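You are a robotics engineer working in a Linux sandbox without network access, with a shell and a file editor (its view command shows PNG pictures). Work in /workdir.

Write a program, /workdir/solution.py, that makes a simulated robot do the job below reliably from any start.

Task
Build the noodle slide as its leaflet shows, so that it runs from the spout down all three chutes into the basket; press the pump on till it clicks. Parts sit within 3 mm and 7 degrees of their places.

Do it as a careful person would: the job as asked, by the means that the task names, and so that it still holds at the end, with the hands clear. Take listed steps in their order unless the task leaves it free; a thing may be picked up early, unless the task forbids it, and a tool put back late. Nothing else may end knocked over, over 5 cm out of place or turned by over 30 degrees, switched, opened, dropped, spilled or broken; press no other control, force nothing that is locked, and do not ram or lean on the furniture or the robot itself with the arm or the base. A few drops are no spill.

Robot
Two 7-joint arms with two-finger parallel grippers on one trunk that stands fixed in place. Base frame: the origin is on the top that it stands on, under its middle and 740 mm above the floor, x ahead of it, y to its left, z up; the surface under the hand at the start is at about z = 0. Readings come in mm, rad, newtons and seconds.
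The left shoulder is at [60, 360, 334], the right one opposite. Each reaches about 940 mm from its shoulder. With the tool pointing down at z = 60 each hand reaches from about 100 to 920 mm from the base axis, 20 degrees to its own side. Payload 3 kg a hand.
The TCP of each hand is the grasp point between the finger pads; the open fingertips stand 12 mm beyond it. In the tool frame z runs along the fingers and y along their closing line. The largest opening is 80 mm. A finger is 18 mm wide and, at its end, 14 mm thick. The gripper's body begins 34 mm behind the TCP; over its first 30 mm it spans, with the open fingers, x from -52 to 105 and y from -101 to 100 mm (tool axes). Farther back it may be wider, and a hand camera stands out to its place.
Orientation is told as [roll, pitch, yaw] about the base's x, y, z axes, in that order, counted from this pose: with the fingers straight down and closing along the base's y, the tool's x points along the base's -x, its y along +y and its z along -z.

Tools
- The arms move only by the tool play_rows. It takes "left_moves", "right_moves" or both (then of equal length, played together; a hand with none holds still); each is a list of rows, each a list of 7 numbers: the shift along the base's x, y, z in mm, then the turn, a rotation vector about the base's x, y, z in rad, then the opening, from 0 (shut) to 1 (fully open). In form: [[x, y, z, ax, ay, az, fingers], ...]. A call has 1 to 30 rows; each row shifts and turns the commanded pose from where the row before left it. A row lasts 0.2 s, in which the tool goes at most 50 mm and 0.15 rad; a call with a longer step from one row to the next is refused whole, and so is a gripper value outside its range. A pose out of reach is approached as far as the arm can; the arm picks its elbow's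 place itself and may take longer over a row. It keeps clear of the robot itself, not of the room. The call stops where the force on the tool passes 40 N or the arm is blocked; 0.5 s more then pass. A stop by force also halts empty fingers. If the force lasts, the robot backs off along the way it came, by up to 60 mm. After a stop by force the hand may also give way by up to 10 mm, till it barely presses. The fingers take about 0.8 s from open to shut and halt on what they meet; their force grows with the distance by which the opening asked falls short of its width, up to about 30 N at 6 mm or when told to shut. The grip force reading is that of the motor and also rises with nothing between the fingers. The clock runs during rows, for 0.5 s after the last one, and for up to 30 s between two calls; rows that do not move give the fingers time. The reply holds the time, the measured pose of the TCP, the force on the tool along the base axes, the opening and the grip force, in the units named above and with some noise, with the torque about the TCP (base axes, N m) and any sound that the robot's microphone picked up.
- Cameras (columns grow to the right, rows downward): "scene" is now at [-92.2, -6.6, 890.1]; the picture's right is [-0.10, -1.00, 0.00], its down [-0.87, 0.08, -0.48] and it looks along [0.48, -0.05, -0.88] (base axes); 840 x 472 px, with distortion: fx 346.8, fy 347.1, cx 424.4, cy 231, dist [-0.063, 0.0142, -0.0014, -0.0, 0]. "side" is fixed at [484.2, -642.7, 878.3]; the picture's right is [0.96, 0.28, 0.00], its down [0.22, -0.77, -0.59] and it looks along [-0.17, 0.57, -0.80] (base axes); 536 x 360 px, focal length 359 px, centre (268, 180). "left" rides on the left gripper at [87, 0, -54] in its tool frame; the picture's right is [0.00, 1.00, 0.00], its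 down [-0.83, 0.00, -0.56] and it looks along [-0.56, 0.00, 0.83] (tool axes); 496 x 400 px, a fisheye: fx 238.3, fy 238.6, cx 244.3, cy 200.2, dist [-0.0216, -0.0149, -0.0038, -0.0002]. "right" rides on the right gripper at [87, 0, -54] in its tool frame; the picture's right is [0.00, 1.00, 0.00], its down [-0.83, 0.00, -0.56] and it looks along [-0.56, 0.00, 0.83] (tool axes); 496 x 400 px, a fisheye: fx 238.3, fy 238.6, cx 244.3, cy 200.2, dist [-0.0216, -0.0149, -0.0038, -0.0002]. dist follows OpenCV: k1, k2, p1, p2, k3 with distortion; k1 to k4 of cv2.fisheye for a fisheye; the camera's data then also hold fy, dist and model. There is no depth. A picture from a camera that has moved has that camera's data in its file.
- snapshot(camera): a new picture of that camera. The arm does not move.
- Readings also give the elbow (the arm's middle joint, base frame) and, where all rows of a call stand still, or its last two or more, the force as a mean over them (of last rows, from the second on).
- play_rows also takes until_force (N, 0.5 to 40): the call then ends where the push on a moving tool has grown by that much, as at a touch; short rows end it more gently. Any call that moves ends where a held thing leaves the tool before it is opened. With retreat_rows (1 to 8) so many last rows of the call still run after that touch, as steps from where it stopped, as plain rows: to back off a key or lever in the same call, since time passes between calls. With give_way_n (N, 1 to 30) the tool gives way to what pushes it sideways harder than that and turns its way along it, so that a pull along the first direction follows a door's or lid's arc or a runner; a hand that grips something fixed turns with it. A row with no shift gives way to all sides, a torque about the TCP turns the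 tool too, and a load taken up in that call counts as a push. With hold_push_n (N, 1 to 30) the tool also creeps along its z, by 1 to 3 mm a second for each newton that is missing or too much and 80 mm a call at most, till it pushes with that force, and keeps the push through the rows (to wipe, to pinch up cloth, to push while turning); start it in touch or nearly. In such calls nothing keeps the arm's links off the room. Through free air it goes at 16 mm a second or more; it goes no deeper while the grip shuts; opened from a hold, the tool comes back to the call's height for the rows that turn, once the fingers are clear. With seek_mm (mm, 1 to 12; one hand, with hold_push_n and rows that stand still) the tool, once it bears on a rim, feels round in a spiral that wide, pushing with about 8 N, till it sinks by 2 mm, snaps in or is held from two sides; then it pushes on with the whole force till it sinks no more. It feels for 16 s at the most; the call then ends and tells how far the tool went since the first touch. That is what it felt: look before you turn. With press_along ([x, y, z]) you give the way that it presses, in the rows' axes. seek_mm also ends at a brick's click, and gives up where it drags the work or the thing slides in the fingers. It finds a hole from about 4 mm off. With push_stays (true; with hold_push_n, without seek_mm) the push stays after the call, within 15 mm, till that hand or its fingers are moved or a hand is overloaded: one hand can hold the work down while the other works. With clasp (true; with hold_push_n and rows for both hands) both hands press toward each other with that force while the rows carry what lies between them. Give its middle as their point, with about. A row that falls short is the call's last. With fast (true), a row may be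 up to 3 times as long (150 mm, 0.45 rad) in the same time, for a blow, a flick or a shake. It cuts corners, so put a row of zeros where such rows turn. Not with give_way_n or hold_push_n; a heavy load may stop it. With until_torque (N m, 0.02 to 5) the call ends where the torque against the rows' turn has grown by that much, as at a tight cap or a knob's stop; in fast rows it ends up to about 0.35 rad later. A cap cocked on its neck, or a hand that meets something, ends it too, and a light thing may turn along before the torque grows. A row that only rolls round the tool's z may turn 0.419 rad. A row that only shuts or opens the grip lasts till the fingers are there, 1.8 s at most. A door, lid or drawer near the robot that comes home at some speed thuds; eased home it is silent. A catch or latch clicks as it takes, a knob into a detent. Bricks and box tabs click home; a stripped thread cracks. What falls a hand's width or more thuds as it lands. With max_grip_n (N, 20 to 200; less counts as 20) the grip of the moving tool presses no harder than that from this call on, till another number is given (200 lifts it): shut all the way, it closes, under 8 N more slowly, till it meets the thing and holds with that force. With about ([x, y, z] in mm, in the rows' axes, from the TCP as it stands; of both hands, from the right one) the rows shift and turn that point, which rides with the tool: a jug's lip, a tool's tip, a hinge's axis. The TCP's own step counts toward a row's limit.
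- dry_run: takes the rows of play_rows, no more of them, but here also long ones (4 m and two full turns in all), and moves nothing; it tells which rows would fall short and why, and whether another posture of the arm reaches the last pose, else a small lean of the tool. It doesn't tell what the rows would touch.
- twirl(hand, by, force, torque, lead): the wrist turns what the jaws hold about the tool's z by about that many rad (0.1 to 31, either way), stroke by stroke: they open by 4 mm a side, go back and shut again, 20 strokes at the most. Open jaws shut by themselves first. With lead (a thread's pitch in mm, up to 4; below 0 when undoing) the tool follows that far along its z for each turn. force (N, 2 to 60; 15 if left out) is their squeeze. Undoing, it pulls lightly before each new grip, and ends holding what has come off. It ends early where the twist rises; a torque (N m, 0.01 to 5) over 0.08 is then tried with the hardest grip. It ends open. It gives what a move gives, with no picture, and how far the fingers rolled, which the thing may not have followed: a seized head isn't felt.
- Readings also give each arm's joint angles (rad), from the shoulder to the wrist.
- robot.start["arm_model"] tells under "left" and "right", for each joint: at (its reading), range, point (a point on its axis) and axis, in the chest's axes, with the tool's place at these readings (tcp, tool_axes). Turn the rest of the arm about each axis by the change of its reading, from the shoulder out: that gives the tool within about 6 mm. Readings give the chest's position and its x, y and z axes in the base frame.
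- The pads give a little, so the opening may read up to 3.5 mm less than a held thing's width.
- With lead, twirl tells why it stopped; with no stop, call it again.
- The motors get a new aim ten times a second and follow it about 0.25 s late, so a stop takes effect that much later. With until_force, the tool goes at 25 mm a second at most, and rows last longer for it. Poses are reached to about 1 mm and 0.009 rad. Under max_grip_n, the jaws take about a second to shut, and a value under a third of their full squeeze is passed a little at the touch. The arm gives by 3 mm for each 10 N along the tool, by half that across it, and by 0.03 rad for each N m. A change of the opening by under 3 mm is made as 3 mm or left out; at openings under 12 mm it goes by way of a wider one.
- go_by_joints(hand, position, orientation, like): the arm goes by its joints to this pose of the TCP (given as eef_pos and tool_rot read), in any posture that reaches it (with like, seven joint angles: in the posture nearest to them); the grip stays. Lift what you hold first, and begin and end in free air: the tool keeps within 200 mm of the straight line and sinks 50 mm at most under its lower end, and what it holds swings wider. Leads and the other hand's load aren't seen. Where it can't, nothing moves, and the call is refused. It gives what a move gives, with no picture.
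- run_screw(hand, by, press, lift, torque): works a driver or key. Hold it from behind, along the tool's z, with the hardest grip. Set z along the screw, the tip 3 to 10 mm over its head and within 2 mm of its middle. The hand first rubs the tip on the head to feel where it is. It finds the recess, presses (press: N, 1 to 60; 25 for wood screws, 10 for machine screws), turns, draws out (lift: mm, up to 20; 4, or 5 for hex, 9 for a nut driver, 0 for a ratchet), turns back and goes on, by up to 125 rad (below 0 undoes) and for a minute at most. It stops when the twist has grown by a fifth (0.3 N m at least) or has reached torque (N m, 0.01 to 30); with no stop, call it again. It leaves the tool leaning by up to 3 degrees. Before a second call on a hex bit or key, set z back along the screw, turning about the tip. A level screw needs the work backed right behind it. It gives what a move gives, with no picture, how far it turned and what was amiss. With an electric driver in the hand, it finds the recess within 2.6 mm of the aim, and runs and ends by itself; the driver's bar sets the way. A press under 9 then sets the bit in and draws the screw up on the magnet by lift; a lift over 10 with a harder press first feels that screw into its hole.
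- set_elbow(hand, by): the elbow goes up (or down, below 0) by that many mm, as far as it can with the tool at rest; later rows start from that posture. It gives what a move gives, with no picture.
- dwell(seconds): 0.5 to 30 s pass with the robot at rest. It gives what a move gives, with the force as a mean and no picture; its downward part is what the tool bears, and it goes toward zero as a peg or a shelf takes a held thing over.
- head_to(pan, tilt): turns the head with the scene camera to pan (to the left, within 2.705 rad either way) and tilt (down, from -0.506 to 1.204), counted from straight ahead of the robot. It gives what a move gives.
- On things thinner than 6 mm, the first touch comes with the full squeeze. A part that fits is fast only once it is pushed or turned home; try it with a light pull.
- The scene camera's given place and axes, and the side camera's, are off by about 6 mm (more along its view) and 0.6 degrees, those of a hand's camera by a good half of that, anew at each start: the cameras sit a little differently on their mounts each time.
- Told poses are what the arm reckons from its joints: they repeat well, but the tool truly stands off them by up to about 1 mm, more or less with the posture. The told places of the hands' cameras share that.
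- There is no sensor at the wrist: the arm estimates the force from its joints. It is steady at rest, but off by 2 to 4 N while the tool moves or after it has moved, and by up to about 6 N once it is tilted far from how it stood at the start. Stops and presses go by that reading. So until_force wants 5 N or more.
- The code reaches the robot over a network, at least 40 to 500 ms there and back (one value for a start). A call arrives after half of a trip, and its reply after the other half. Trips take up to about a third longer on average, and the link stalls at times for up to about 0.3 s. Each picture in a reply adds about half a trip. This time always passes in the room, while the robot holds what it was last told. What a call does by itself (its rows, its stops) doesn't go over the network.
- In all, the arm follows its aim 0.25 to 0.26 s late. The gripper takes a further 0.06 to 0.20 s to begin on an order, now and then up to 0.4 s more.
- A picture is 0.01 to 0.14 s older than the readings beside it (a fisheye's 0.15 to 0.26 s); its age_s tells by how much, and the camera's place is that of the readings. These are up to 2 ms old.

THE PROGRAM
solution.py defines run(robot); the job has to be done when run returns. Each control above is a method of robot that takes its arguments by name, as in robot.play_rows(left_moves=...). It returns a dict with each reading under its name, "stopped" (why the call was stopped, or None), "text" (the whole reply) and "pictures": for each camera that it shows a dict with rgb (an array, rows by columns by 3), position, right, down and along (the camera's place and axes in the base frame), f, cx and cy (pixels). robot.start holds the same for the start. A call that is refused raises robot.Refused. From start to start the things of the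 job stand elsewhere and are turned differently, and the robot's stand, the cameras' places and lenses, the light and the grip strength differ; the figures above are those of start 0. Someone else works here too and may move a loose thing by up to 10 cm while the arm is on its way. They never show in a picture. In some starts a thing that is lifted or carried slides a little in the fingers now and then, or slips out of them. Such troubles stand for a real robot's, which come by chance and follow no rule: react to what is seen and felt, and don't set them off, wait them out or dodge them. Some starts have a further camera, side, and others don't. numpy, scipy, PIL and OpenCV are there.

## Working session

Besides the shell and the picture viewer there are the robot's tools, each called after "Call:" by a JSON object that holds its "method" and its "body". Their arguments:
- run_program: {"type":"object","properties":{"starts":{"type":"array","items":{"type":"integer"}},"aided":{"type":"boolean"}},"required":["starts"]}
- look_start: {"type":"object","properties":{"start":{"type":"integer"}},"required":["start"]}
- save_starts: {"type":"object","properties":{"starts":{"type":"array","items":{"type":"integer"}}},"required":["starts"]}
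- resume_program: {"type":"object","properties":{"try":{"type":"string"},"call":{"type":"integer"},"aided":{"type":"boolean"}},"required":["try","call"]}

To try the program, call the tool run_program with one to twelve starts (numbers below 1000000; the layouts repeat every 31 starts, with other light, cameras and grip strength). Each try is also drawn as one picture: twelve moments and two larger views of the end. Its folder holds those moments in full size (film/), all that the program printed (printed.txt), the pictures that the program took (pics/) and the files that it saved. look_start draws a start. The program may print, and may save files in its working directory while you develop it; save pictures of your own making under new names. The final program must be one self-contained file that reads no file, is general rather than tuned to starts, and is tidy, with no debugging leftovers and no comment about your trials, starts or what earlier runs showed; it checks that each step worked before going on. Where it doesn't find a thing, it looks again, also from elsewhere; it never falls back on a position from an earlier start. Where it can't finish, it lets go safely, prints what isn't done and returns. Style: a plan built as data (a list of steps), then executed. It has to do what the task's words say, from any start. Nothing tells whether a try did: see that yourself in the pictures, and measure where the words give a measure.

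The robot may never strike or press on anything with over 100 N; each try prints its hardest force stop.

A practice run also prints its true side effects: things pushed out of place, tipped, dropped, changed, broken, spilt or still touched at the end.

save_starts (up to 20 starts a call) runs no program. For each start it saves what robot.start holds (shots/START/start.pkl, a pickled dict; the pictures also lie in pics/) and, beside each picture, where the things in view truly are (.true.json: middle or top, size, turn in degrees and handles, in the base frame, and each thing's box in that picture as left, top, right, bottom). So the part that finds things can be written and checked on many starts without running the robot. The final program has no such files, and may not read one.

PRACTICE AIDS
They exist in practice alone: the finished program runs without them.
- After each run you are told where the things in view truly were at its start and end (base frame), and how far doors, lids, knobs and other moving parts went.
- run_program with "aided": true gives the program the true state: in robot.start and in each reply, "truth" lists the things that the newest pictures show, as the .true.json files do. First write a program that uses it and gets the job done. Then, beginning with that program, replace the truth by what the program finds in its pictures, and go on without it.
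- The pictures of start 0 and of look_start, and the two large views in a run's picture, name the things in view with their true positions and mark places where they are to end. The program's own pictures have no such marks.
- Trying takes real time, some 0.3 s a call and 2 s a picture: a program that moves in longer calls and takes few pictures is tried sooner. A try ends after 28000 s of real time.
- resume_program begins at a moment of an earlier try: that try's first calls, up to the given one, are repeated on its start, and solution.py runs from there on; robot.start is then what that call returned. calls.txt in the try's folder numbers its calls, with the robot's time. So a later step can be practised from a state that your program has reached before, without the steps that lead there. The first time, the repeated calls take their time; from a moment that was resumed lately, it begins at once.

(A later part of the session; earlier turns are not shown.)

View /workdir/tmp/a.png

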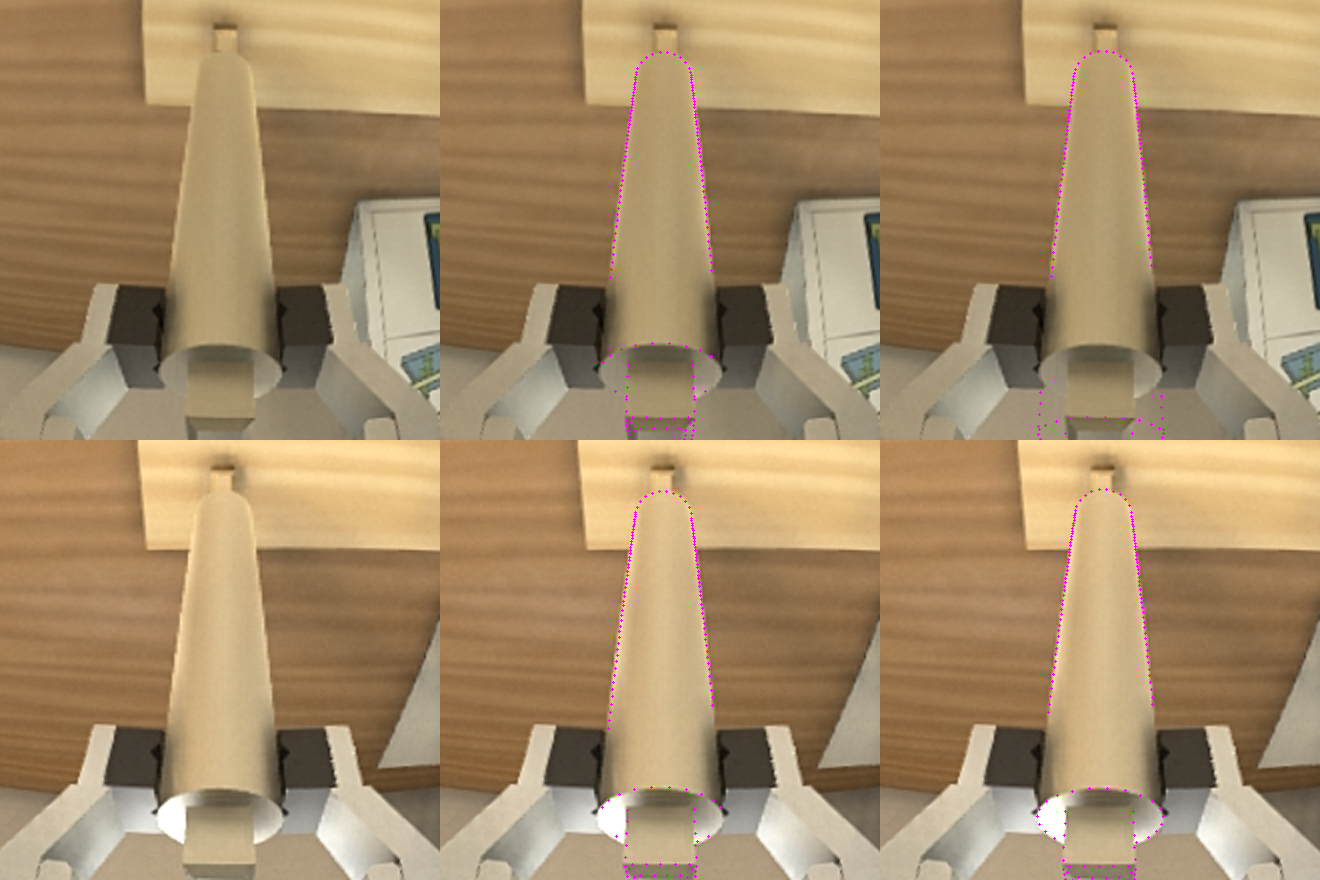

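```bash
cd /workdir && wc -l src/* && cat src/j_shop.py
```

```text
    99 src/a_geometry.py
   116 src/b_shapes.py
   134 src/b_tkinds.py
   190 src/c_arm.py
    34 src/d_colours.py
    96 src/d_views.py
   162 src/e_fit.py
   184 src/f_find.py
   107 src/g_rig.py
   126 src/h_room.py
   276 src/i_plan.py
   428 src/j_shop.py
   318 src/k_work.py
    83 src/l_job.py
  2353 total


# ---------------------------------------------------------------------------
# What is known about the workplace, and how the hands get about in it
# ---------------------------------------------------------------------------

LEVELS = (0.0, BASIN_FLOOR, 8.0)    # what a part can stand on: the table, the basin, a board
UNSEEN_TOP = 170.0      # no part stands higher on the table than this
PARTS_REACH = 640.0     # the parts lie up to this far to either side of the basin
BOARD = 400.0           # parts on one board lie within this of each other
SEARCHED = ((370, 0), (220, -280), (220, 280), (500, -280), (500, 280), (170, 0), (560, 0), (350, -480), (350, 480))

# How a part may have slipped in the fingers, as (mm down, mm along the tool's axes, degrees about them), in rounds
# that end at the likeness given.
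SLIPS = ((2 * CONVINCING, [(0, 0 * X, 0 * Y)]),
         (CERTAIN, [(sunk, 0 * X, pitch * Y) for sunk in (0, 6, 12, 18) for pitch in (0, 12, -12, 28, -28)][1:]
          + [(0, 0 * X, swing) for swing in (4 * X, -4 * X, 5 * Z, -5 * Z)]),
         (CONVINCING, [(0, x * X + z * Z, pitch * Y) for x in (0, -8, 8) for z in (0, 8, 16, -8)
                       for pitch in (0, 20, -20, 42, -42, 65, -65)]))


@dataclass
class Hold:
    hand: str
    part: Thing
    grasp: Grasp
    source: np.ndarray      # where the part was taken from
    doubtful: bool          # the holding hand's camera does not tell enough of how it sits
    troubles: int = 0


def viewpoint(target, distance, yaw, elevation):
    """The tool pose from which the hand's camera looks at a point."""
    tool = turn(Z, yaw) @ turn(Y, elevation - 56) @ FINGERS_DOWN
    camera = tool @ CAMERA_ON_TOOL
    return shift(np.asarray(target) - camera[:3, 2] * distance - place_of(camera)) @ tool


def likeliest(tried):
    """Of some (score, pose), the first, which is the expected one, unless another is clearly better."""
    best = max(tried, key=lambda entry: entry[0])
    return best if best[0] > 1.15 * tried[0][0] else tried[0]


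def is_at(part, seat):
    """Whether a part is in this seat, leaving aside how a round one is turned."""
    distance, angle = gap_between(seat, part.pose)
    return distance < 2.5 and tilt_of(part.pose) < 4 and (part.kind.round_body or angle < 6)


class Shop:
    def __init__(self, rig):
        self.rig = rig
        self.basin = None
        self.loose = []
        self.stacks = {site: [] for site in (*POSTS, "ring")}
        self.floor = UNSEEN_TOP
        self.hold = None
        self.failed = []        # poses at which a grasp or a hand-over went wrong
        self.surprises = []     # pictures that did not show what was expected
        self.strays = []        # loose parts that are only about where they are booked
        self.leads = []         # where missing parts were last seen

    @property
    def middle(self):
        return self.basin.middle[1] if self.basin else 0.0

    @property
    def built(self):
        return [part for stack in self.stacks.values() for part in stack]

    @property
    def top(self):
        return max(thing.skin[:, 2].max() for thing in (self.basin, *self.built))

    @property
    def free_hands(self):
        return [hand for hand in SIDE if not (self.hold and self.hold.hand == hand)]

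    def things(self, *without):
        return [thing for thing in (self.basin, *self.built, *self.loose, self.hold and self.hold.part)
                if thing is not None and thing not in without]

    def missing(self, kind):
        return kind.count - sum(thing.kind is kind for thing in self.things())

    def stance(self, hand):
        stance = Stance(hand, self.rig.tool(hand), self.rig.posture(hand), self.rig.width(hand))
        if hand not in self.free_hands:
            stance.load = load_of(self.hold.part.kind, self.hold.grasp)
        return stance

    def resting(self, hand):
        tool = shift(380, SIDE[hand] * max(450, SIDE[hand] * self.middle + 420), 450) @ FINGERS_DOWN
        return Stance(hand, tool, self.rig.arms[hand].postures(tool, (0.0,))[0][0, 0])

    def room(self, hand, without=None, other=None):
        bounds = np.array([[-300, min(-620, self.middle - 620)], [780, self.middle + 640]])
        things = self.things(without, self.hold and self.hold.part)
        return Room(self.rig, hand, things, other or self.stance(OTHER[hand]), bounds, self.floor)

    def seats(self, step):
        """The poses in which the step's part is in its place."""
        if step.site == "ring":
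            return [self.basin.pose @ shift(*RING, BASIN_FLOOR) @ turn(Z, yaw) for yaw in range(0, 360, 30)]
        top = self.basin.pose @ shift(*POSTS[step.site][1:], POST_TOP)
        for below in self.stacks[step.site][:step.level]:
            top = below.pose @ shift(0, 0, below.kind.top)
        return [top @ turn(Z, heading) for heading in step.headings]

    def spots(self, part, source):
        """Poses at the roomiest places in which a part can be put aside, upright or as it lay."""
        others = cKDTree(np.concatenate([thing.skin[:, :2] for thing in self.things(part)]))
        places = np.array([(x, self.middle + side * y, LEVELS[-1])
                           for x in (280, 340, 400, 460) for y in (240, 300, 360) for side in SIDE.values()])
        room = np.minimum(others.query(places[:, :2])[0], 90) - np.linalg.norm(places[:, :2] - [380, 0], axis=1) / 8
        chosen, poses = [], []
        for place in places[np.argsort(-room)]:
            if len(chosen) < 3 and all(np.linalg.norm(place - other) > 100 for other in chosen):
                chosen.append(place)
        for place, yaw, attitude in itertools.product(chosen, range(0, 360, 45), (np.eye(4), source)):
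            pose = turn(Z, yaw) @ shift(-apply(attitude, part.kind.mesh.middle)) @ attitude
            poses.append(shift(place - Z * apply(pose, part.kind.mesh.corners)[:, 2].min()) @ pose)
        return [pose for pose in poses if others.query(apply(pose, part.kind.mesh.skin)[:, :2])[0].min() > 15]

    # Moving

    def go(self, hand, poses):
        stopped = self.rig.play(hand, [*poses, poses[-1]])["stopped"]
        distance, angle = gap_between(self.rig.tool(hand), poses[-1])
        if stopped or distance > 5 or angle > 3:
            raise Trouble(f"the {hand} hand ended {distance:.0f} mm and {angle:.0f} degrees short ({stopped})")

    def climb(self, hand):
        stance = self.stance(hand)
        if stance.tool[2, 3] < HIGH - 10:
            way = self.room(hand).ascent(stance, HIGH)
            note("   blind climb", hand, stance.tool, stance.q) if not way else None  #DEV
            self.rig.play(hand, way[0] if way else evenly([stance.tool, raised(stance.tool, HIGH - stance.tool[2, 3])]))
            if self.rig.tool(hand)[2, 3] < HIGH - 70:
                raise Trouble(f"the {hand} hand can't get up")

    def rest(self, hand):
        """Takes a hand up and to its resting place, if need be in stages."""
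        rig, arm, resting = self.rig, self.rig.arms[hand], self.resting(hand)
        if np.abs(rig.posture(hand) - resting.q).max() < 0.3 and max(gap_between(rig.tool(hand), resting.tool)) < 8:
            return
        self.climb(hand)
        for share in (0.5, 0.25, 0.5, 0.1, 0.3, 0.5):
            if rig.jump(hand, resting.tool, resting.q):
                return
            q = rig.posture(hand) + share * (resting.q - rig.posture(hand))
            stage = raised(arm.tools(q)[0], max(0.0, HIGH + 50 - arm.tools(q)[0, 2, 3]))
            if not rig.jump(hand, stage, arm.solve(q, stage, 20)[0][0]):
                rig.slide(hand, shift(share * (place_of(resting.tool) - place_of(rig.tool(hand)))) @ rig.tool(hand))
        raise Trouble(f"the {hand} hand does not get to its resting place")

    def travel(self, hand, goal, q):
        """Brings a hand to a pose, if there is a clear way. An empty one takes up the posture q on the way."""
        room, stance = self.room(hand), self.stance(hand)
        way = room.path(stance, goal, q)
        if hand in self.free_hands and (way is None or np.abs(way[1].q - q).max() > 0.4):
            above = room.ascent(Stance(hand, goal, q, stance.opening), HIGH)
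            if above:
                self.climb(hand)
                jumped = self.rig.jump(hand, above[0][-1], above[1])
                way = ([*above[0][::-1], goal], None) if jumped else room.path(self.stance(hand), goal, q)
        if way:
            self.go(hand, way[0])
        return way is not None

    def withdraw(self, hand):
        """Takes a hand to its resting place, by a planned way if there is one."""
        resting = self.resting(hand)
        if not self.travel(hand, resting.tool, resting.q):
            self.rest(hand)

    # Looking over the table

    def look_from(self, hand, tools):
        """A picture from the first of the poses that the hand can get to, as a list; empty if there is none."""
        room, stance = self.room(hand), self.stance(hand)
        for tool in tools:
            postures = room.postures(tool, stance.opening, stance.q)
            if postures and room.is_clear(stance, [tool], ROOMY) and self.travel(hand, tool, postures[0][1]):
                return [self.rig.look(hand)]
        return []

    def look_at(self, hand, target, distance, yaw, elevation):
        swings = (0, 20, -20, 40, -40, 70, -70)
        return self.look_from(hand, [viewpoint(target, distance, yaw + swing, elevation) for swing in swings])

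    def look_over(self, hand):
        """Pictures of the basin and of the table on this hand's side of it."""
        side, centre = SIDE[hand], place_of(self.basin.pose)
        y = centre[1] + side * 310
        self.rest(OTHER[hand])
        sights = ((centre, 320, -75 * side, 60), (centre + 60 * X, 380, 0, 75), (centre, 320, 50 * side, 60),
                  ((350, y + 50 * side, 20), 340, 60 * side, 58), ((430, y, 20), 340, 0, 62),
                  ((300, y, 20), 380, 0, 90), ((330, y, 20), 340, -150 * side, 60))
        return [view for sight in sights for view in self.look_at(hand, *sight)]

    def look_around(self, target, distance, count=4):
        """Pictures of a place from several sides."""
        views = []
        for hand in sorted(self.free_hands, key=lambda hand: -SIDE[hand] * (target[1] - self.middle)):
            tools = [viewpoint(target, distance, -yaw * SIDE[hand], elevation) for elevation in (60, 85, 48)
                     for yaw in (-90, -60, -30, 0, 30, 60, 90, 120, 150, 180, -150, -120)]
            while len(views) < count and tools:
                self.rest(OTHER[hand])
                new = self.look_from(hand, tools := [tool for tool in tools if all(
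                    np.linalg.norm(place_of(tool @ CAMERA_ON_TOOL) - view.eye) > 0.55 * distance for view in views)])
                views, tools = views + new, tools if new else []
        return views

    def find_basin(self):
        for pan, aside in ((0.25, 0), (0.0, 150), (0.55, 150), (-0.4, 0)):
            for hand in SIDE:
                tool = shift(-aside, 0, aside / 2) @ self.resting(hand).tool
                self.climb(hand)
                self.rig.jump(hand, tool, self.rig.arms[hand].postures(tool, (0.0,))[0][0, 0])
            self.rig.call("head_to", pan=pan, tilt=1.1)
            for _, basin in find(BASIN, [self.rig.look("scene")], [], (200, -300), (520, 450), 1):
                return basin
        raise Trouble("the basin is not to be seen")

    def survey(self):
        """Finds the basin, the leaflet and the parts, and how the hands' cameras sit on their mounts."""
        self.basin, self.loose = None, []
        self.basin = self.find_basin()
        views = [view for hand in SIDE for view in self.look_over(hand)]
        self.basin = best_fit(BASIN, [self.basin.pose, self.basin.pose @ turn(Z, 180)], views, [], (14, 10, 7, 5))[1]
        self.calibrate(views, (12, 9, 7, 5, 4, 3, 2, 2))
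        self.find_missing(views, CERTAIN)
        self.calibrate(views, (3, 2, 2))
        self.search()

    def calibrate(self, views, reaches):
        fit([self.basin], views, self.things(self.basin), reaches, upright_tie(self.basin, 0.2, 0.1),
            [self.rig.mounts[hand] for hand in SIDE])
        note("basin", self.basin.pose, likeness(self.basin, views, []), *self.rig.mounts.values())  #DEV

    def find(self, kind, views, wanted, perched):
        """Looks all over the table and, for perched parts, on the slide: a list of (likeness, thing), best first."""
        x, reach = ((500, 750), 250) if kind is LEAFLET else ((60, 680), PARTS_REACH)
        feet = [Thing(FOOT, shift(*arm.shoulder[:2], 0)) for arm in self.rig.arms.values() if kind is RISER]
        known, centre = self.things() + feet, self.basin.middle[:2]
        found = find(kind, views, known, *np.column_stack([x, centre[1] + np.array([-reach, reach])]), wanted)
        if perched and kind in PARTS:
            found += find(kind, views, known, centre - 170, centre + 170, wanted, self.top)
        return sorted(found, key=lambda entry: -entry[0])

    def find_missing(self, views, least, perched=False):
        """Enters the missing things that the views show with this likeness. Fainter ones are leads."""
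        for kind in filter(self.missing, (LEAFLET, *PARTS)):
            for score, thing in self.find(kind, views, self.missing(kind), perched):
                if not self.missing(kind) or any(overlaps(thing, other) for other in self.loose):
                    continue
                if score < (least if len(thing.views) > 2 else CERTAIN):
                    note("faint", kind.name, thing.pose, score)  #DEV
                    self.leads.append(thing.middle)
                else:
                    self.loose.append(thing)
                    if kind in PARTS:
                        self.refine(thing, thing.views)

    def seen_in_place(self, thing, views):
        """Whether the views show a thing where it is believed to be; None where too few of them look there."""
        others = self.things(thing)
        close = nearest_views([v for v in views if not hidden_by(others, v.eye, thing.middle[None])[0]], thing.middle, 4)
        if len(close) < 2:
            return None
        seen = fit_near(thing.kind, thing.pose, close, others, (3, 2, 2), [0.4, 0.4, 0.4, 1, 1, 1])
        return likeness(seen, close, others) > CONVINCING

    def forget(self, part):
        self.loose.remove(part)
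        self.leads.append(part.middle)

    def take_stock(self, views):
        """Drops from the books what the views show to be gone, and looks in them for all that is missing."""
        centre = self.basin.middle
        close = [view for view in nearest_views(views, centre, 5) if np.linalg.norm(view.eye - centre) < 520]
        if len(close) > 1 and not self.follow_basin(close):
            for _, found in find(BASIN, close, [], centre[:2] - 130, centre[:2] + 130, 1):
                self.move_basin(found.pose)
                self.follow_basin(close)
        seen = {part: self.seen_in_place(part, views) for part in self.loose if part.kind in PARTS}
        gone = [part for part in seen if seen[part] is False]
        note("gone", *(p.kind.name for p in gone), *(p.pose for p in gone)) if gone else None  #DEV
        for part in seen:       # a board takes along all that is on it
            if not seen[part] and any(np.linalg.norm(part.middle - other.middle) < BOARD for other in gone):
                self.forget(part)
        self.find_missing(views, CONVINCING, perched=len(close) > 1)
        for stack in self.stacks.values():
            if stack and not self.missing(stack[-1].kind) and self.seen_in_place(stack[-1], views) is False:
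                self.recheck_top(stack, views)

    def recheck_top(self, stack, views):
        """Books a stack's top part as loose if the views clearly show it out of its place."""
        top = stack.pop()
        note("doubted", top.kind.name, top.pose)  #DEV
        for score, part in self.find(top.kind, views, 1, perched=True)[:1]:
            if score > CERTAIN and not is_at(part, top.pose):
                note("come off", part.kind.name, part.pose)  #DEV
                self.loose.append(part)
                return
        stack.append(top)

    def look_into(self, place):
        """Pictures of a place on the table, or of the slide if that stands there."""
        if np.linalg.norm(place[:2] - self.basin.middle[:2]) < 150:
            return self.look_around(np.array([*place[:2], self.top / 2]), 260 + self.top / 3)
        return self.look_around(np.array([*place[:2], 20]), 320)

    def search(self):
        """Looks from more places for as long as something is missing, first where it was last seen."""
        self.floor = UNSEEN_TOP
        places = [np.array([x, self.middle + y]) for x, y in SEARCHED]
        visited = []
        while any(map(self.missing, (LEAFLET, *PARTS))) and (self.leads or places):
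            place = (self.leads or places).pop(0)[:2]
            if all(np.linalg.norm(place - earlier) > 90 for earlier in visited):
                note("search", place, *(k.name for k in (LEAFLET, *PARTS) if self.missing(k)))  #DEV
                visited.append(place)
                self.take_stock(self.look_into(place))
        self.floor, self.leads = FLOOR, []

    def look_again(self, place):
        """Finds out what has moved near a place."""
        for hand in SIDE:
            self.climb(hand)
        self.floor = UNSEEN_TOP
        views, self.surprises = self.surprises + self.look_into(place), []
        for part in self.strays:
            self.forget(part)
        self.strays = []
        self.take_stock(views)
        self.search()

    # Looking closely

    def refine(self, part, views):
        """Fits a loose part to all views of it, and stands it straight where they allow that."""
        others = self.things(part)
        part.pose = best_rival(part, views, others, (3, 2))[1].pose
        least, middle = 0.85 * likeness(part, views, others), part.middle
        for level in LEVELS if tilt_of(part.pose) < 20 and part.pose[2, 3] < 16 else ():
            straight = Thing(part.kind, upright(*middle[:2], level, yaw_of(part.pose)) @ shift(*-part.kind.mesh.middle[:2], 0))
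            fit([straight], views, others, (4, 3, 2, 2), upright_tie(straight, level, 0.15))
            if (score := likeness(straight, views, others)) > least:
                least, part.pose = score, straight.pose
        note(part.kind.name, part.pose, likeness(part, views, others), len(views))  #DEV

    def move_basin(self, pose):
        move = pose @ inv(self.basin.pose)
        for thing in (self.basin, *self.built):
            thing.pose = move @ thing.pose

    def slide(self):
        """The basin and all that is built on it, as one thing."""
        sheets = [(colour, apply(inv(self.basin.pose) @ thing.pose, grid))
                  for thing in (self.basin, *self.built) for colour, grid in thing.kind.mesh.sheets]
        return Thing(replace(BASIN, mesh=Mesh(*sheets, spacing=3.5)), self.basin.pose)

    def follow_basin(self, views):
        """Follows the basin, and what is built on it, to where the views show it close by. Tells whether they do."""
        slide, others, tried = self.slide(), self.things(self.basin, *self.built), []
        for x, y in ((0, 0), (7, 0), (-7, 0), (0, 7), (0, -7)):
            guess = upright(*place_of(slide.pose)[:2] + [x, y], 0, yaw_of(slide.pose))
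            seen = fit_near(slide.kind, guess, views, others, (5, 3, 2, 2), [20, 20, 0.7, 0.15, 0.15, 10])
            tried.append((edge_support(seen, views, others), seen.pose))
        score, pose = likeliest(tried)
        note("   basin seen", inv(self.basin.pose) @ pose, score)  #DEV
        if score > CONVINCING:
            self.move_basin(pose)
        return score > CONVINCING

    def sight_basin(self, view):
        if not self.follow_basin([view]):
            raise Trouble("the basin is not where it was")

    def sight_loose(self, part, view):
        """Checks that a loose part is still where it was, and adds the view to those of it."""
        others = self.things(part)
        seen = fit_near(part.kind, part.pose, [view], others, (6, 4, 3, 2), [1, 1, 1, 3, 3, 3])
        score, aside = likeness(seen, [view], others), np.cross(seen.middle - part.middle, unit(part.middle - view.eye))
        note("   loose seen", inv(part.pose) @ seen.pose, score, np.linalg.norm(aside))  #DEV
        if score < CONVINCING or np.linalg.norm(aside) > 2.5:
            self.strays.append(part)
            self.surprises.append(view)
            raise Trouble(f"the {part.kind.name} is not where it was")
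        part.views = [view, *part.views[:5]]
        self.refine(part, part.views)

    def is_held(self):
        return self.rig.asked[self.hold.hand] == 0 and self.rig.width(self.hold.hand) > max(1.0, self.hold.grasp.width / 3)

    def sight_held(self, *views):
        """Finds how the part now sits in the fingers. Tells whether it is seen there."""
        hold, tool = self.hold, self.rig.tool(self.hold.hand)
        part, others = hold.part, self.things(hold.part)
        part.pose = tool @ inv(hold.grasp.tool)
        pads, tried = tool @ shift(0, 0, PAD_MIDDLE), []
        for enough, slips in SLIPS:
            for sunk, along, swing in slips:
                guess = raised(pads @ shift(along) @ spin(np.radians(swing)) @ inv(pads) @ part.pose, -sunk)
                seen = fit_near(part.kind, guess, views, others, (8, 6, 4, 3), [1.5, 1, 1.5, 3, 3, 3], pads)
                if part.kind.keyed:
                    settle_peg(seen, views, others)
                seen = fit_near(part.kind, seen.pose, views, others, (2, 2), [1.5, 1, 1.5, 3, 3, 3], pads)
                tried.append((likeness(seen, views, others), seen.pose))
            score, pose = likeliest(tried)
            if score > enough and (len(tried) > 1 or gap_between(pose, part.pose)[0] < 2):
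                break
        note("   held seen", inv(tool) @ pose @ inv(part.pose) @ tool, score, len(tried))  #DEV
        if score > CONVINCING:
            part.pose, hold.grasp = pose, replace(hold.grasp, tool=inv(pose) @ tool)
        return score > CONVINCING

    def sight_placed(self, part, seat, view):
        """Finds a part that stands free over its seat, at any height on the peg. Tells whether it is seen there."""
        others = self.things(part)
        tried = [fit_near(part.kind, raised(seat, height), [view], others, (5, 4, 3, 2, 2), [0.5, 0.5, 3, 1, 1, 3])
                 for height in (0, 4, 8, 12)]
        score, part.pose = max(((likeness(seen, [view], others), seen.pose) for seen in tried), key=lambda entry: entry[0])
        note("   placed", inv(seat) @ part.pose, score)  #DEV
        return score > CONVINCING
```

```bash
cd /workdir && cat src/k_work.py src/l_job.py
```

```text
# ---------------------------------------------------------------------------
# Taking, passing and fitting parts
# ---------------------------------------------------------------------------

TWISTS = (0, 0, 7, -7, 14, -14)             # degrees to try where a socket does not go onto its peg
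EASINGS = ((1.5, 5), (3.0, 9))              # mm down and mm of play in the fingers to try there
PUSHES = (12, 18, 25, 32, 39, 40)           # newtons to try till a part clicks


class Builder:
    def __init__(self, shop):
        self.shop, self.rig = shop, shop.rig
        self.inspected = False

    def travel(self, hand, goal, q):
        if not self.shop.travel(hand, goal, q):
            raise Trouble(f"the {hand} hand finds no clear way")

    def back_off(self, hand, grasp):
        """Opens the fingers and draws the hand back along them."""
        self.rig.fingers(hand, max(grasp.opening, self.rig.width(hand) + 4 * (self.rig.asked[hand] == 0)))
        self.rig.slide(hand, backed(self.rig.tool(hand), STAND_OFF), 10)

    # Taking

    def choose(self, step):
        """The part that is easiest to get to the step's place, and how to take it."""
        shop = self.shop
        parts = sorted((part for part in shop.loose if part.kind is step.kind),
                       key=lambda part: (tilt_of(part.pose) // 10, np.linalg.norm(part.middle - shop.basin.middle)))
        seats = shop.seats(step)
        direct = [Planner(shop, part, part.pose, seats) for part in parts]
        by_a_stop = [Planner(shop, part, part.pose, shop.spots(part, part.pose), seats) for part in parts]
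        for effort, planner in (*itertools.product(EFFORTS, direct), *itertools.product(ASIDE, by_a_stop)):
            pick = planner.best_pick(effort)
            if pick:
                note("effort", "a" if planner.goal else EFFORTS.index(effort)) if effort is not EFFORTS[0] else None  #DEV
                return planner.part, pick
        raise Trouble(f"no {step.kind.name} can be taken" if parts else f"no {step.kind.name} is to be seen")

    def grip(self, hand, part, grasp):
        """Goes in from the stand-off and shuts the fingers on the part."""
        tool = part.pose @ grasp.tool
        self.rig.slide(hand, backed(tool, STAND_OFF - 10))
        stopped = self.rig.slide(hand, tool, 5, until_force=10)
        if not stopped and gap_between(self.rig.tool(hand), tool)[0] < 4:
            self.rig.fingers(hand, 0)
        note("   gripped", part.kind.name, self.rig.width(hand), inv(tool) @ self.rig.tool(hand), self.rig.force(hand))  #DEV
        if self.rig.asked[hand] or abs(self.rig.width(hand) - grasp.width + 1) > 3.5:
            self.shop.failed.append(tool)
            self.back_off(hand, grasp)
            raise Trouble(f"the fingers did not get hold of the {part.kind.name}")
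        return replace(grasp, tool=inv(part.pose) @ self.rig.tool(hand))

    def take(self, step):
        shop, rig = self.shop, self.rig
        part, pick = self.choose(step)
        for _ in range(3):
            hand, before = pick.hand, part.pose
            note("pick", hand, part.pose, part.pose @ pick.grasp.tool, pick.grasp.lean)  #DEV
            shop.rest(OTHER[hand])
            rig.fingers(hand, pick.grasp.opening)
            shop.failed.append(part.pose @ pick.grasp.tool)
            self.travel(hand, backed(part.pose @ pick.grasp.tool, STAND_OFF), pick.q)
            shop.failed.pop()
            shop.sight_loose(part, rig.look(hand))
            grasp = kept_still(part.kind, pick.grasp, before, part.pose)
            distance, angle = gap_between(before @ pick.grasp.tool, part.pose @ grasp.tool)
            if distance < 5 and angle < 10 and (not part.kind.top or abs(wrap(yaw_of(inv(before) @ part.pose), 90)) < 6):
                break
            part, pick = self.choose(step)
        else:
            raise Trouble(f"the {part.kind.name} is not seen clearly")
        grasp = self.grip(hand, part, grasp)
        shop.loose.remove(part)
        shop.hold = Hold(hand, part, grasp, part.pose, doubtful=part.kind.hides_socket)
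        rig.slide(hand, raised(rig.tool(hand), LIFT), 5, until_force=15)
        self.check_hold()

    def check_hold(self):
        hold = self.shop.hold
        if not self.shop.is_held():
            raise Trouble(f"the {hold.part.kind.name} has slipped out of the fingers")
        view = self.rig.look(hold.hand)
        if not self.shop.sight_held(view):
            raise Unsure(f"the {hold.part.kind.name} is not in the fingers as it should be")
        return view

    # Carrying

    def hand_over(self, plan):
        shop, rig, hold = self.shop, self.rig, self.shop.hold
        giver, taker, part, given = hold.hand, plan.taker.hand, hold.part, hold.grasp
        note("hand over", plan.meeting @ hold.grasp.tool, plan.meeting @ plan.taker.grasp.tool)  #DEV
        self.travel(giver, plan.meeting @ given.tool, plan.giver_q)
        rig.fingers(taker, plan.taker.grasp.opening)
        waiting = backed(plan.meeting @ plan.taker.grasp.tool, STAND_OFF)
        postures = [plan.taker.q, *(q for _, q in shop.room(taker).postures(waiting, plan.taker.grasp.opening))]
        if not any(shop.travel(taker, waiting, q) for q in postures):
            shop.failed.append(plan.meeting)
            raise Unsure(f"the {taker} hand finds no clear way to the {giver} one")
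        before = rig.tool(giver) @ inv(given.tool)
        if not (shop.is_held() and shop.sight_held(rig.look(giver), rig.look(taker))):
            raise Unsure(f"the {part.kind.name} is not in the fingers as it should be")
        grasp = kept_still(part.kind, plan.taker.grasp, before, part.pose)
        if gap_between(part.pose @ grasp.tool, plan.meeting @ plan.taker.grasp.tool)[1] > 6 or np.linalg.norm(
                part.middle - apply(before, part.kind.mesh.middle)) > 3:
            shop.withdraw(taker)
            return
        hold.grasp, hold.hand = self.grip(taker, part, grasp), taker
        hold.doubtful = part.kind.hides_socket
        self.back_off(giver, given)
        shop.withdraw(giver)
        self.check_hold()

    def examine(self):
        """Shows the held part's foot to the other hand's camera, to learn how it sits and how its socket is turned."""
        shop, hold = self.shop, self.shop.hold
        hand, viewer, side, part = hold.hand, OTHER[hold.hand], SIDE[hold.hand], hold.part
        for x, lean in ((430, 30), (360, 15), (480, 40)):
            room, stance = shop.room(hand), shop.stance(hand)
            shown = shift(x, np.clip(shop.middle, -100, 100) + 60 * side, 330) @ turn(X, -lean * side)
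            tools = [shown @ turn(Z, yaw) @ hold.grasp.tool for yaw in range(0, 360, 45)]
            options = [(cost, tool, q) for tool in tools for cost, q in room.postures(tool, stance.opening, stance.q)[:1]]
            if any(shop.travel(hand, tool, q) for _, tool, q in sorted(options, key=lambda entry: entry[0])):
                views = shop.look_at(viewer, place_of(shown), 150, 65 * side, -25)
                seen = views and shop.is_held() and shop.sight_held(self.rig.look(hand), *views)
                shop.withdraw(viewer)
                note("   socket", seen and settle_peg(Thing(part.kind, part.pose), views, []))  #DEV
                if not part.kind.hides_socket or (seen and settle_peg(Thing(part.kind, part.pose), views, []) > CONVINCING):
                    break
                self.check_hold()
        hold.doubtful = False

    def bring(self, seats, efforts=EFFORTS, goal=(), precise=False):
        """Gets the held part over one of the seats. Tells which, or None if it finds no way."""
        shop, hold = self.shop, self.shop.hold
        shop.rest(OTHER[hold.hand])
        for _ in range(6):
            planner = Planner(shop, hold.part, hold.part.pose, seats, goal)
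            plan = planner.onward(shop.stance(hold.hand), hold.grasp, efforts)
            if plan is None:
                break
            if isinstance(plan, HandOver):
                self.hand_over(plan)
            elif precise and hold.doubtful:
                self.examine()
            else:
                note("deliver", hold.hand, plan.seat @ hold.grasp.tool)  #DEV
                self.travel(hold.hand, raised(plan.seat @ hold.grasp.tool, HOVER), plan.q)
                return plan.seat
        return None

    # Setting down

    def nearest_seat(self, step, pose):
        return min(self.shop.seats(step), key=lambda seat: gap_between(seat, pose)[1])

    def lower(self, seat, beyond=1.0):
        """Lets the held part down till it bears. Tells how high over the seat that is."""
        hold, rig = self.shop.hold, self.rig
        hand, tool = hold.hand, seat @ hold.grasp.tool
        above = raised(tool, PEG_LENGTH + 3)
        if rig.slide(hand, above, 8):
            raise Trouble(f"the {hold.part.kind.name} did not get over its place")
        rig.settle(hand, above)
        rig.slide(hand, raised(rig.tool(hand), -PEG_LENGTH - 3 - beyond), 1.5, until_force=7)
        note("   lowered", step_between(tool, rig.tool(hand)) * [1, 1, 1, 57, 57, 57], rig.force(hand))  #DEV
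        return rig.tool(hand)[2, 3] - tool[2, 3]

    def slacken(self, seat):
        """Lets a part that sticks at its peg's tip find its way down between eased fingers. Tells whether it does."""
        shop, rig, hold = self.shop, self.rig, self.shop.hold
        hand, stuck = hold.hand, rig.tool(hold.hand)
        for depth, play in EASINGS:
            rig.slide(hand, raised(stuck, -depth), 1.5)
            rig.fingers(hand, hold.grasp.width + play)
            rig.slide(hand, raised(stuck, -depth - 1.5), 1.5)
            seen = shop.sight_placed(hold.part, seat, rig.look(hand))
            if seen and hold.part.pose[2, 3] - seat[2, 3] < 6:
                return True
        rig.slide(hand, stuck, 3)
        rig.fingers(hand, 0)
        return False

    def slip_on(self, step, seat):
        """Sets the part on its peg."""
        shop, rig, hold = self.shop, self.rig, self.shop.hold
        hand, part = hold.hand, hold.part
        for twist in TWISTS:
            shop.sight_basin(self.check_hold())
            seat = self.nearest_seat(step, seat)
            if gap_between(seat, part.pose)[1] > 30 or tilt_of(part.pose) > 8:
                raise Unsure(f"the {part.kind.name} has slid in the fingers")
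            if self.lower(seat @ turn(Z, twist)) < 3 or self.slacken(seat @ turn(Z, twist)):
                return seat
            rig.slide(hand, raised(rig.tool(hand), HOVER - PEG_LENGTH), 4)
        raise Unsure(f"the {part.kind.name} does not go onto its peg")

    def leave(self, step, seat):
        """Lets go, and checks that the part is in its place."""
        shop, hold = self.shop, self.shop.hold
        part, shop.hold = hold.part, None
        self.back_off(hold.hand, hold.grasp)
        part.pose, part.views = seat, [self.rig.look(hold.hand)]
        shop.loose.append(part)
        shop.follow_basin(part.views)
        seat = self.nearest_seat(step, seat)
        if not shop.sight_placed(part, seat, *part.views) or part.pose[2, 3] - seat[2, 3] > 4:
            shop.strays.append(part)
            raise Trouble(f"the {part.kind.name} is not in its place")
        self.enter(step, part, seat)

    def enter(self, step, part, seat):
        """Books a loose part as built."""
        shop = self.shop
        shop.loose.remove(part)
        shop.stacks[step.site].append(part)
        square = yaw_of(shop.basin.pose)
        yaw = square + wrap(yaw_of(part.pose) - square, 90 if part.kind.top else 360)
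        part.pose = upright(*place_of(part.pose)[:2], seat[2, 3], yaw)

    def put_aside(self, goal=()):
        """Sets the held part down on a free spot, if possible one from where it can be got to the goal."""
        shop, rig, hold = self.shop, self.rig, self.shop.hold
        spots = shop.spots(hold.part, hold.source)
        spot = self.bring(spots, ASIDE, goal)
        if spot is None:
            shop.rest(hold.hand)
            spot = self.bring([*spots, hold.source])
        note("aside", spot)  #DEV
        if spot is None:
            rig.slide(hold.hand, raised(rig.tool(hold.hand), 25 - rig.tool(hold.hand)[2, 3]), 5, until_force=7)
        else:
            self.lower(spot, 12)
        shop.hold = None
        self.back_off(hold.hand, hold.grasp)
        shop.look_again(place_of(rig.tool(hold.hand)))

    # The kinds of step

    def fit(self, step):
        shop, self.inspected = self.shop, False
        if shop.hold and (shop.hold.troubles > 3 or shop.hold.part.kind is not step.kind):
            self.put_aside()
        for part, seat in itertools.product(shop.loose, shop.seats(step)):
            if part.kind is step.kind and is_at(part, seat):
                return self.enter(step, part, seat)
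        if not shop.hold:
            self.take(step)
        seat = self.bring(shop.seats(step), precise=True)
        if seat is None:
            return self.put_aside(shop.seats(step))
        return self.leave(step, self.slip_on(step, seat))

    def press(self, step):
        """Presses on the part's peg with shut fingers, harder each time, till it clicks."""
        shop, rig = self.shop, self.rig
        part = shop.stacks[step.site][step.level]
        above = raised(part.pose, part.kind.top + PEG_LENGTH + 30)
        options = []
        for hand in SIDE:
            room, stance = shop.room(hand, other=shop.resting(OTHER[hand])), shop.stance(hand)
            for tool in (above @ turn(Z, yaw) @ FINGERS_DOWN for yaw in range(0, 360, 30)):
                if room.is_clear(stance, [tool], TIGHT):
                    options += [(cost, hand, tool, q) for cost, q in room.postures(tool, stance.opening, stance.q)[:1]]
        if not options:
            raise Trouble(f"no hand gets to the {part.kind.name}")
        _, hand, above, q = min(options, key=lambda entry: entry[0])
        shop.rest(OTHER[hand])
        self.travel(hand, above, q)
        rig.fingers(hand, 0)
        rig.settle(hand, above)
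        for push in PUSHES:
            if not part.clicked:
                heard = len(rig.sounds)
                rig.slide(hand, raised(above, -42), 3 if push == PUSHES[-1] else 1.5, until_force=push)
                note("   pressed", push, rig.tool(hand)[2, 3] - above[2, 3], rig.sounds[heard:])  #DEV
                part.clicked = clicks(rig.sounds[heard:])
        rig.slide(hand, raised(above, 30), 10)
        rig.fingers(hand, MAX_OPENING)
        if not part.clicked:
            raise Trouble(f"the {part.kind.name} has not clicked")

    def inspect(self, step):
        """Looks the whole slide over, so that what has come off it is fitted again."""
        self.shop.floor = FLOOR
        self.shop.take_stock(self.shop.look_into(self.shop.basin.middle))
        self.inspected = True

    def is_done(self, step):
        if step.action == "inspect":
            return self.inspected
        parts = self.shop.stacks[step.site][step.level:]
        return bool(parts) and (step.action == "fit" or parts[0].clicked)

    def recover(self, trouble):
        """Gets the hands clear after some trouble, and finds out how things now stand."""
        shop, rig, hold = self.shop, self.rig, self.shop.hold
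        place = place_of(rig.tool(hold.hand if hold else rig.last_moved))
        if hold and not shop.is_held():
            shop.hold = None
            rig.call("dwell", seconds=3)
        if gap_between(*map(rig.tool, SIDE))[0] < 250:
            shop.withdraw(shop.free_hands[0])
        if shop.hold:
            hold.troubles, hold.doubtful = hold.troubles + 1, True
            if isinstance(trouble, Unsure) and hold.troubles < 3:
                return
            shop.withdraw(hold.hand)
            place = shop.basin.middle
        shop.look_again(place)


def clicks(sounds):
    return any(word in sound for sound in sounds for word in ("snap", "click"))


# ---------------------------------------------------------------------------
# The job, in the leaflet's order
# ---------------------------------------------------------------------------

@dataclass(frozen=True)
class Step:
    action: str
    kind: Kind = BASIN
    site: str = "all"
    level: int = 0                          # how many parts are under it
    headings: tuple = (0, 90, 180, 270)     # degrees from the basin's x axis that it may face

    def __str__(self):
        return f"{self.action} {self.kind.name} ({self.site})"


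PLAN = [
    Step("fit", DISH, "red post"),
    Step("fit", BASKET, "ring"),
    Step("fit", PUMP, "black post"),
    Step("press", PUMP, "black post"),
    Step("fit", JOINT, "first green post"),
    Step("fit", CHUTE, "first green post", 1, (180,)),
    Step("fit", JOINT, "second green post"),
    Step("fit", JOINT, "second green post", 1),
    Step("fit", CHUTE, "second green post", 2, (-90,)),
    Step("fit", JOINT, "third green post"),
    Step("fit", JOINT, "third green post", 1),
    Step("fit", JOINT, "third green post", 2),
    Step("fit", CHUTE, "third green post", 3, (0,)),
    Step("fit", RISER, "black post", 1),
    Step("fit", SPOUT, "black post", 2, (0,)),
    Step("inspect"),
]
MOST_TRIES = 20         # at any one step, recoveries included


def carry_out(builder):
    """Does the first step that is not done, for as long as there is one. Returns the steps that are left."""
    tries, trouble = collections.Counter(), None
    while (left := [step for step in PLAN if not builder.is_done(step)]) and tries[left[0]] < MOST_TRIES:
        tries[left[0]] += 1
        try:
            if trouble:
                builder.recover(trouble)
            else:
                dump(builder.shop)  #DEV
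                note("STEP", left[0], left[0].level)  #DEV
                getattr(builder, left[0].action)(left[0])
            trouble = None
        except Trouble as new:
            print(f"{left[0]}: {new}")
            note("TROUBLE", new)  #DEV
            trouble = new
    return left


def clear_hands(builder):
    """Sets down what is still held, and takes both hands away."""
    shop = builder.shop
    for _ in range(3):
        try:
            if shop.hold and shop.is_held():
                builder.put_aside()
            for hand in SIDE:
                shop.rest(hand)
                builder.rig.fingers(hand, MAX_OPENING)
            return
        except Trouble as trouble:
            print(f"clear the hands: {trouble}")


def run(robot):
    builder, left = Builder(Shop(Rig(robot))), PLAN
    try:
        builder.shop.survey()
        left = carry_out(builder)
        clear_hands(builder)
    except Trouble as trouble:
        print(f"survey: {trouble}")
    print("Not done: " + ", ".join(map(str, left)) if left else "The slide is built.")
```

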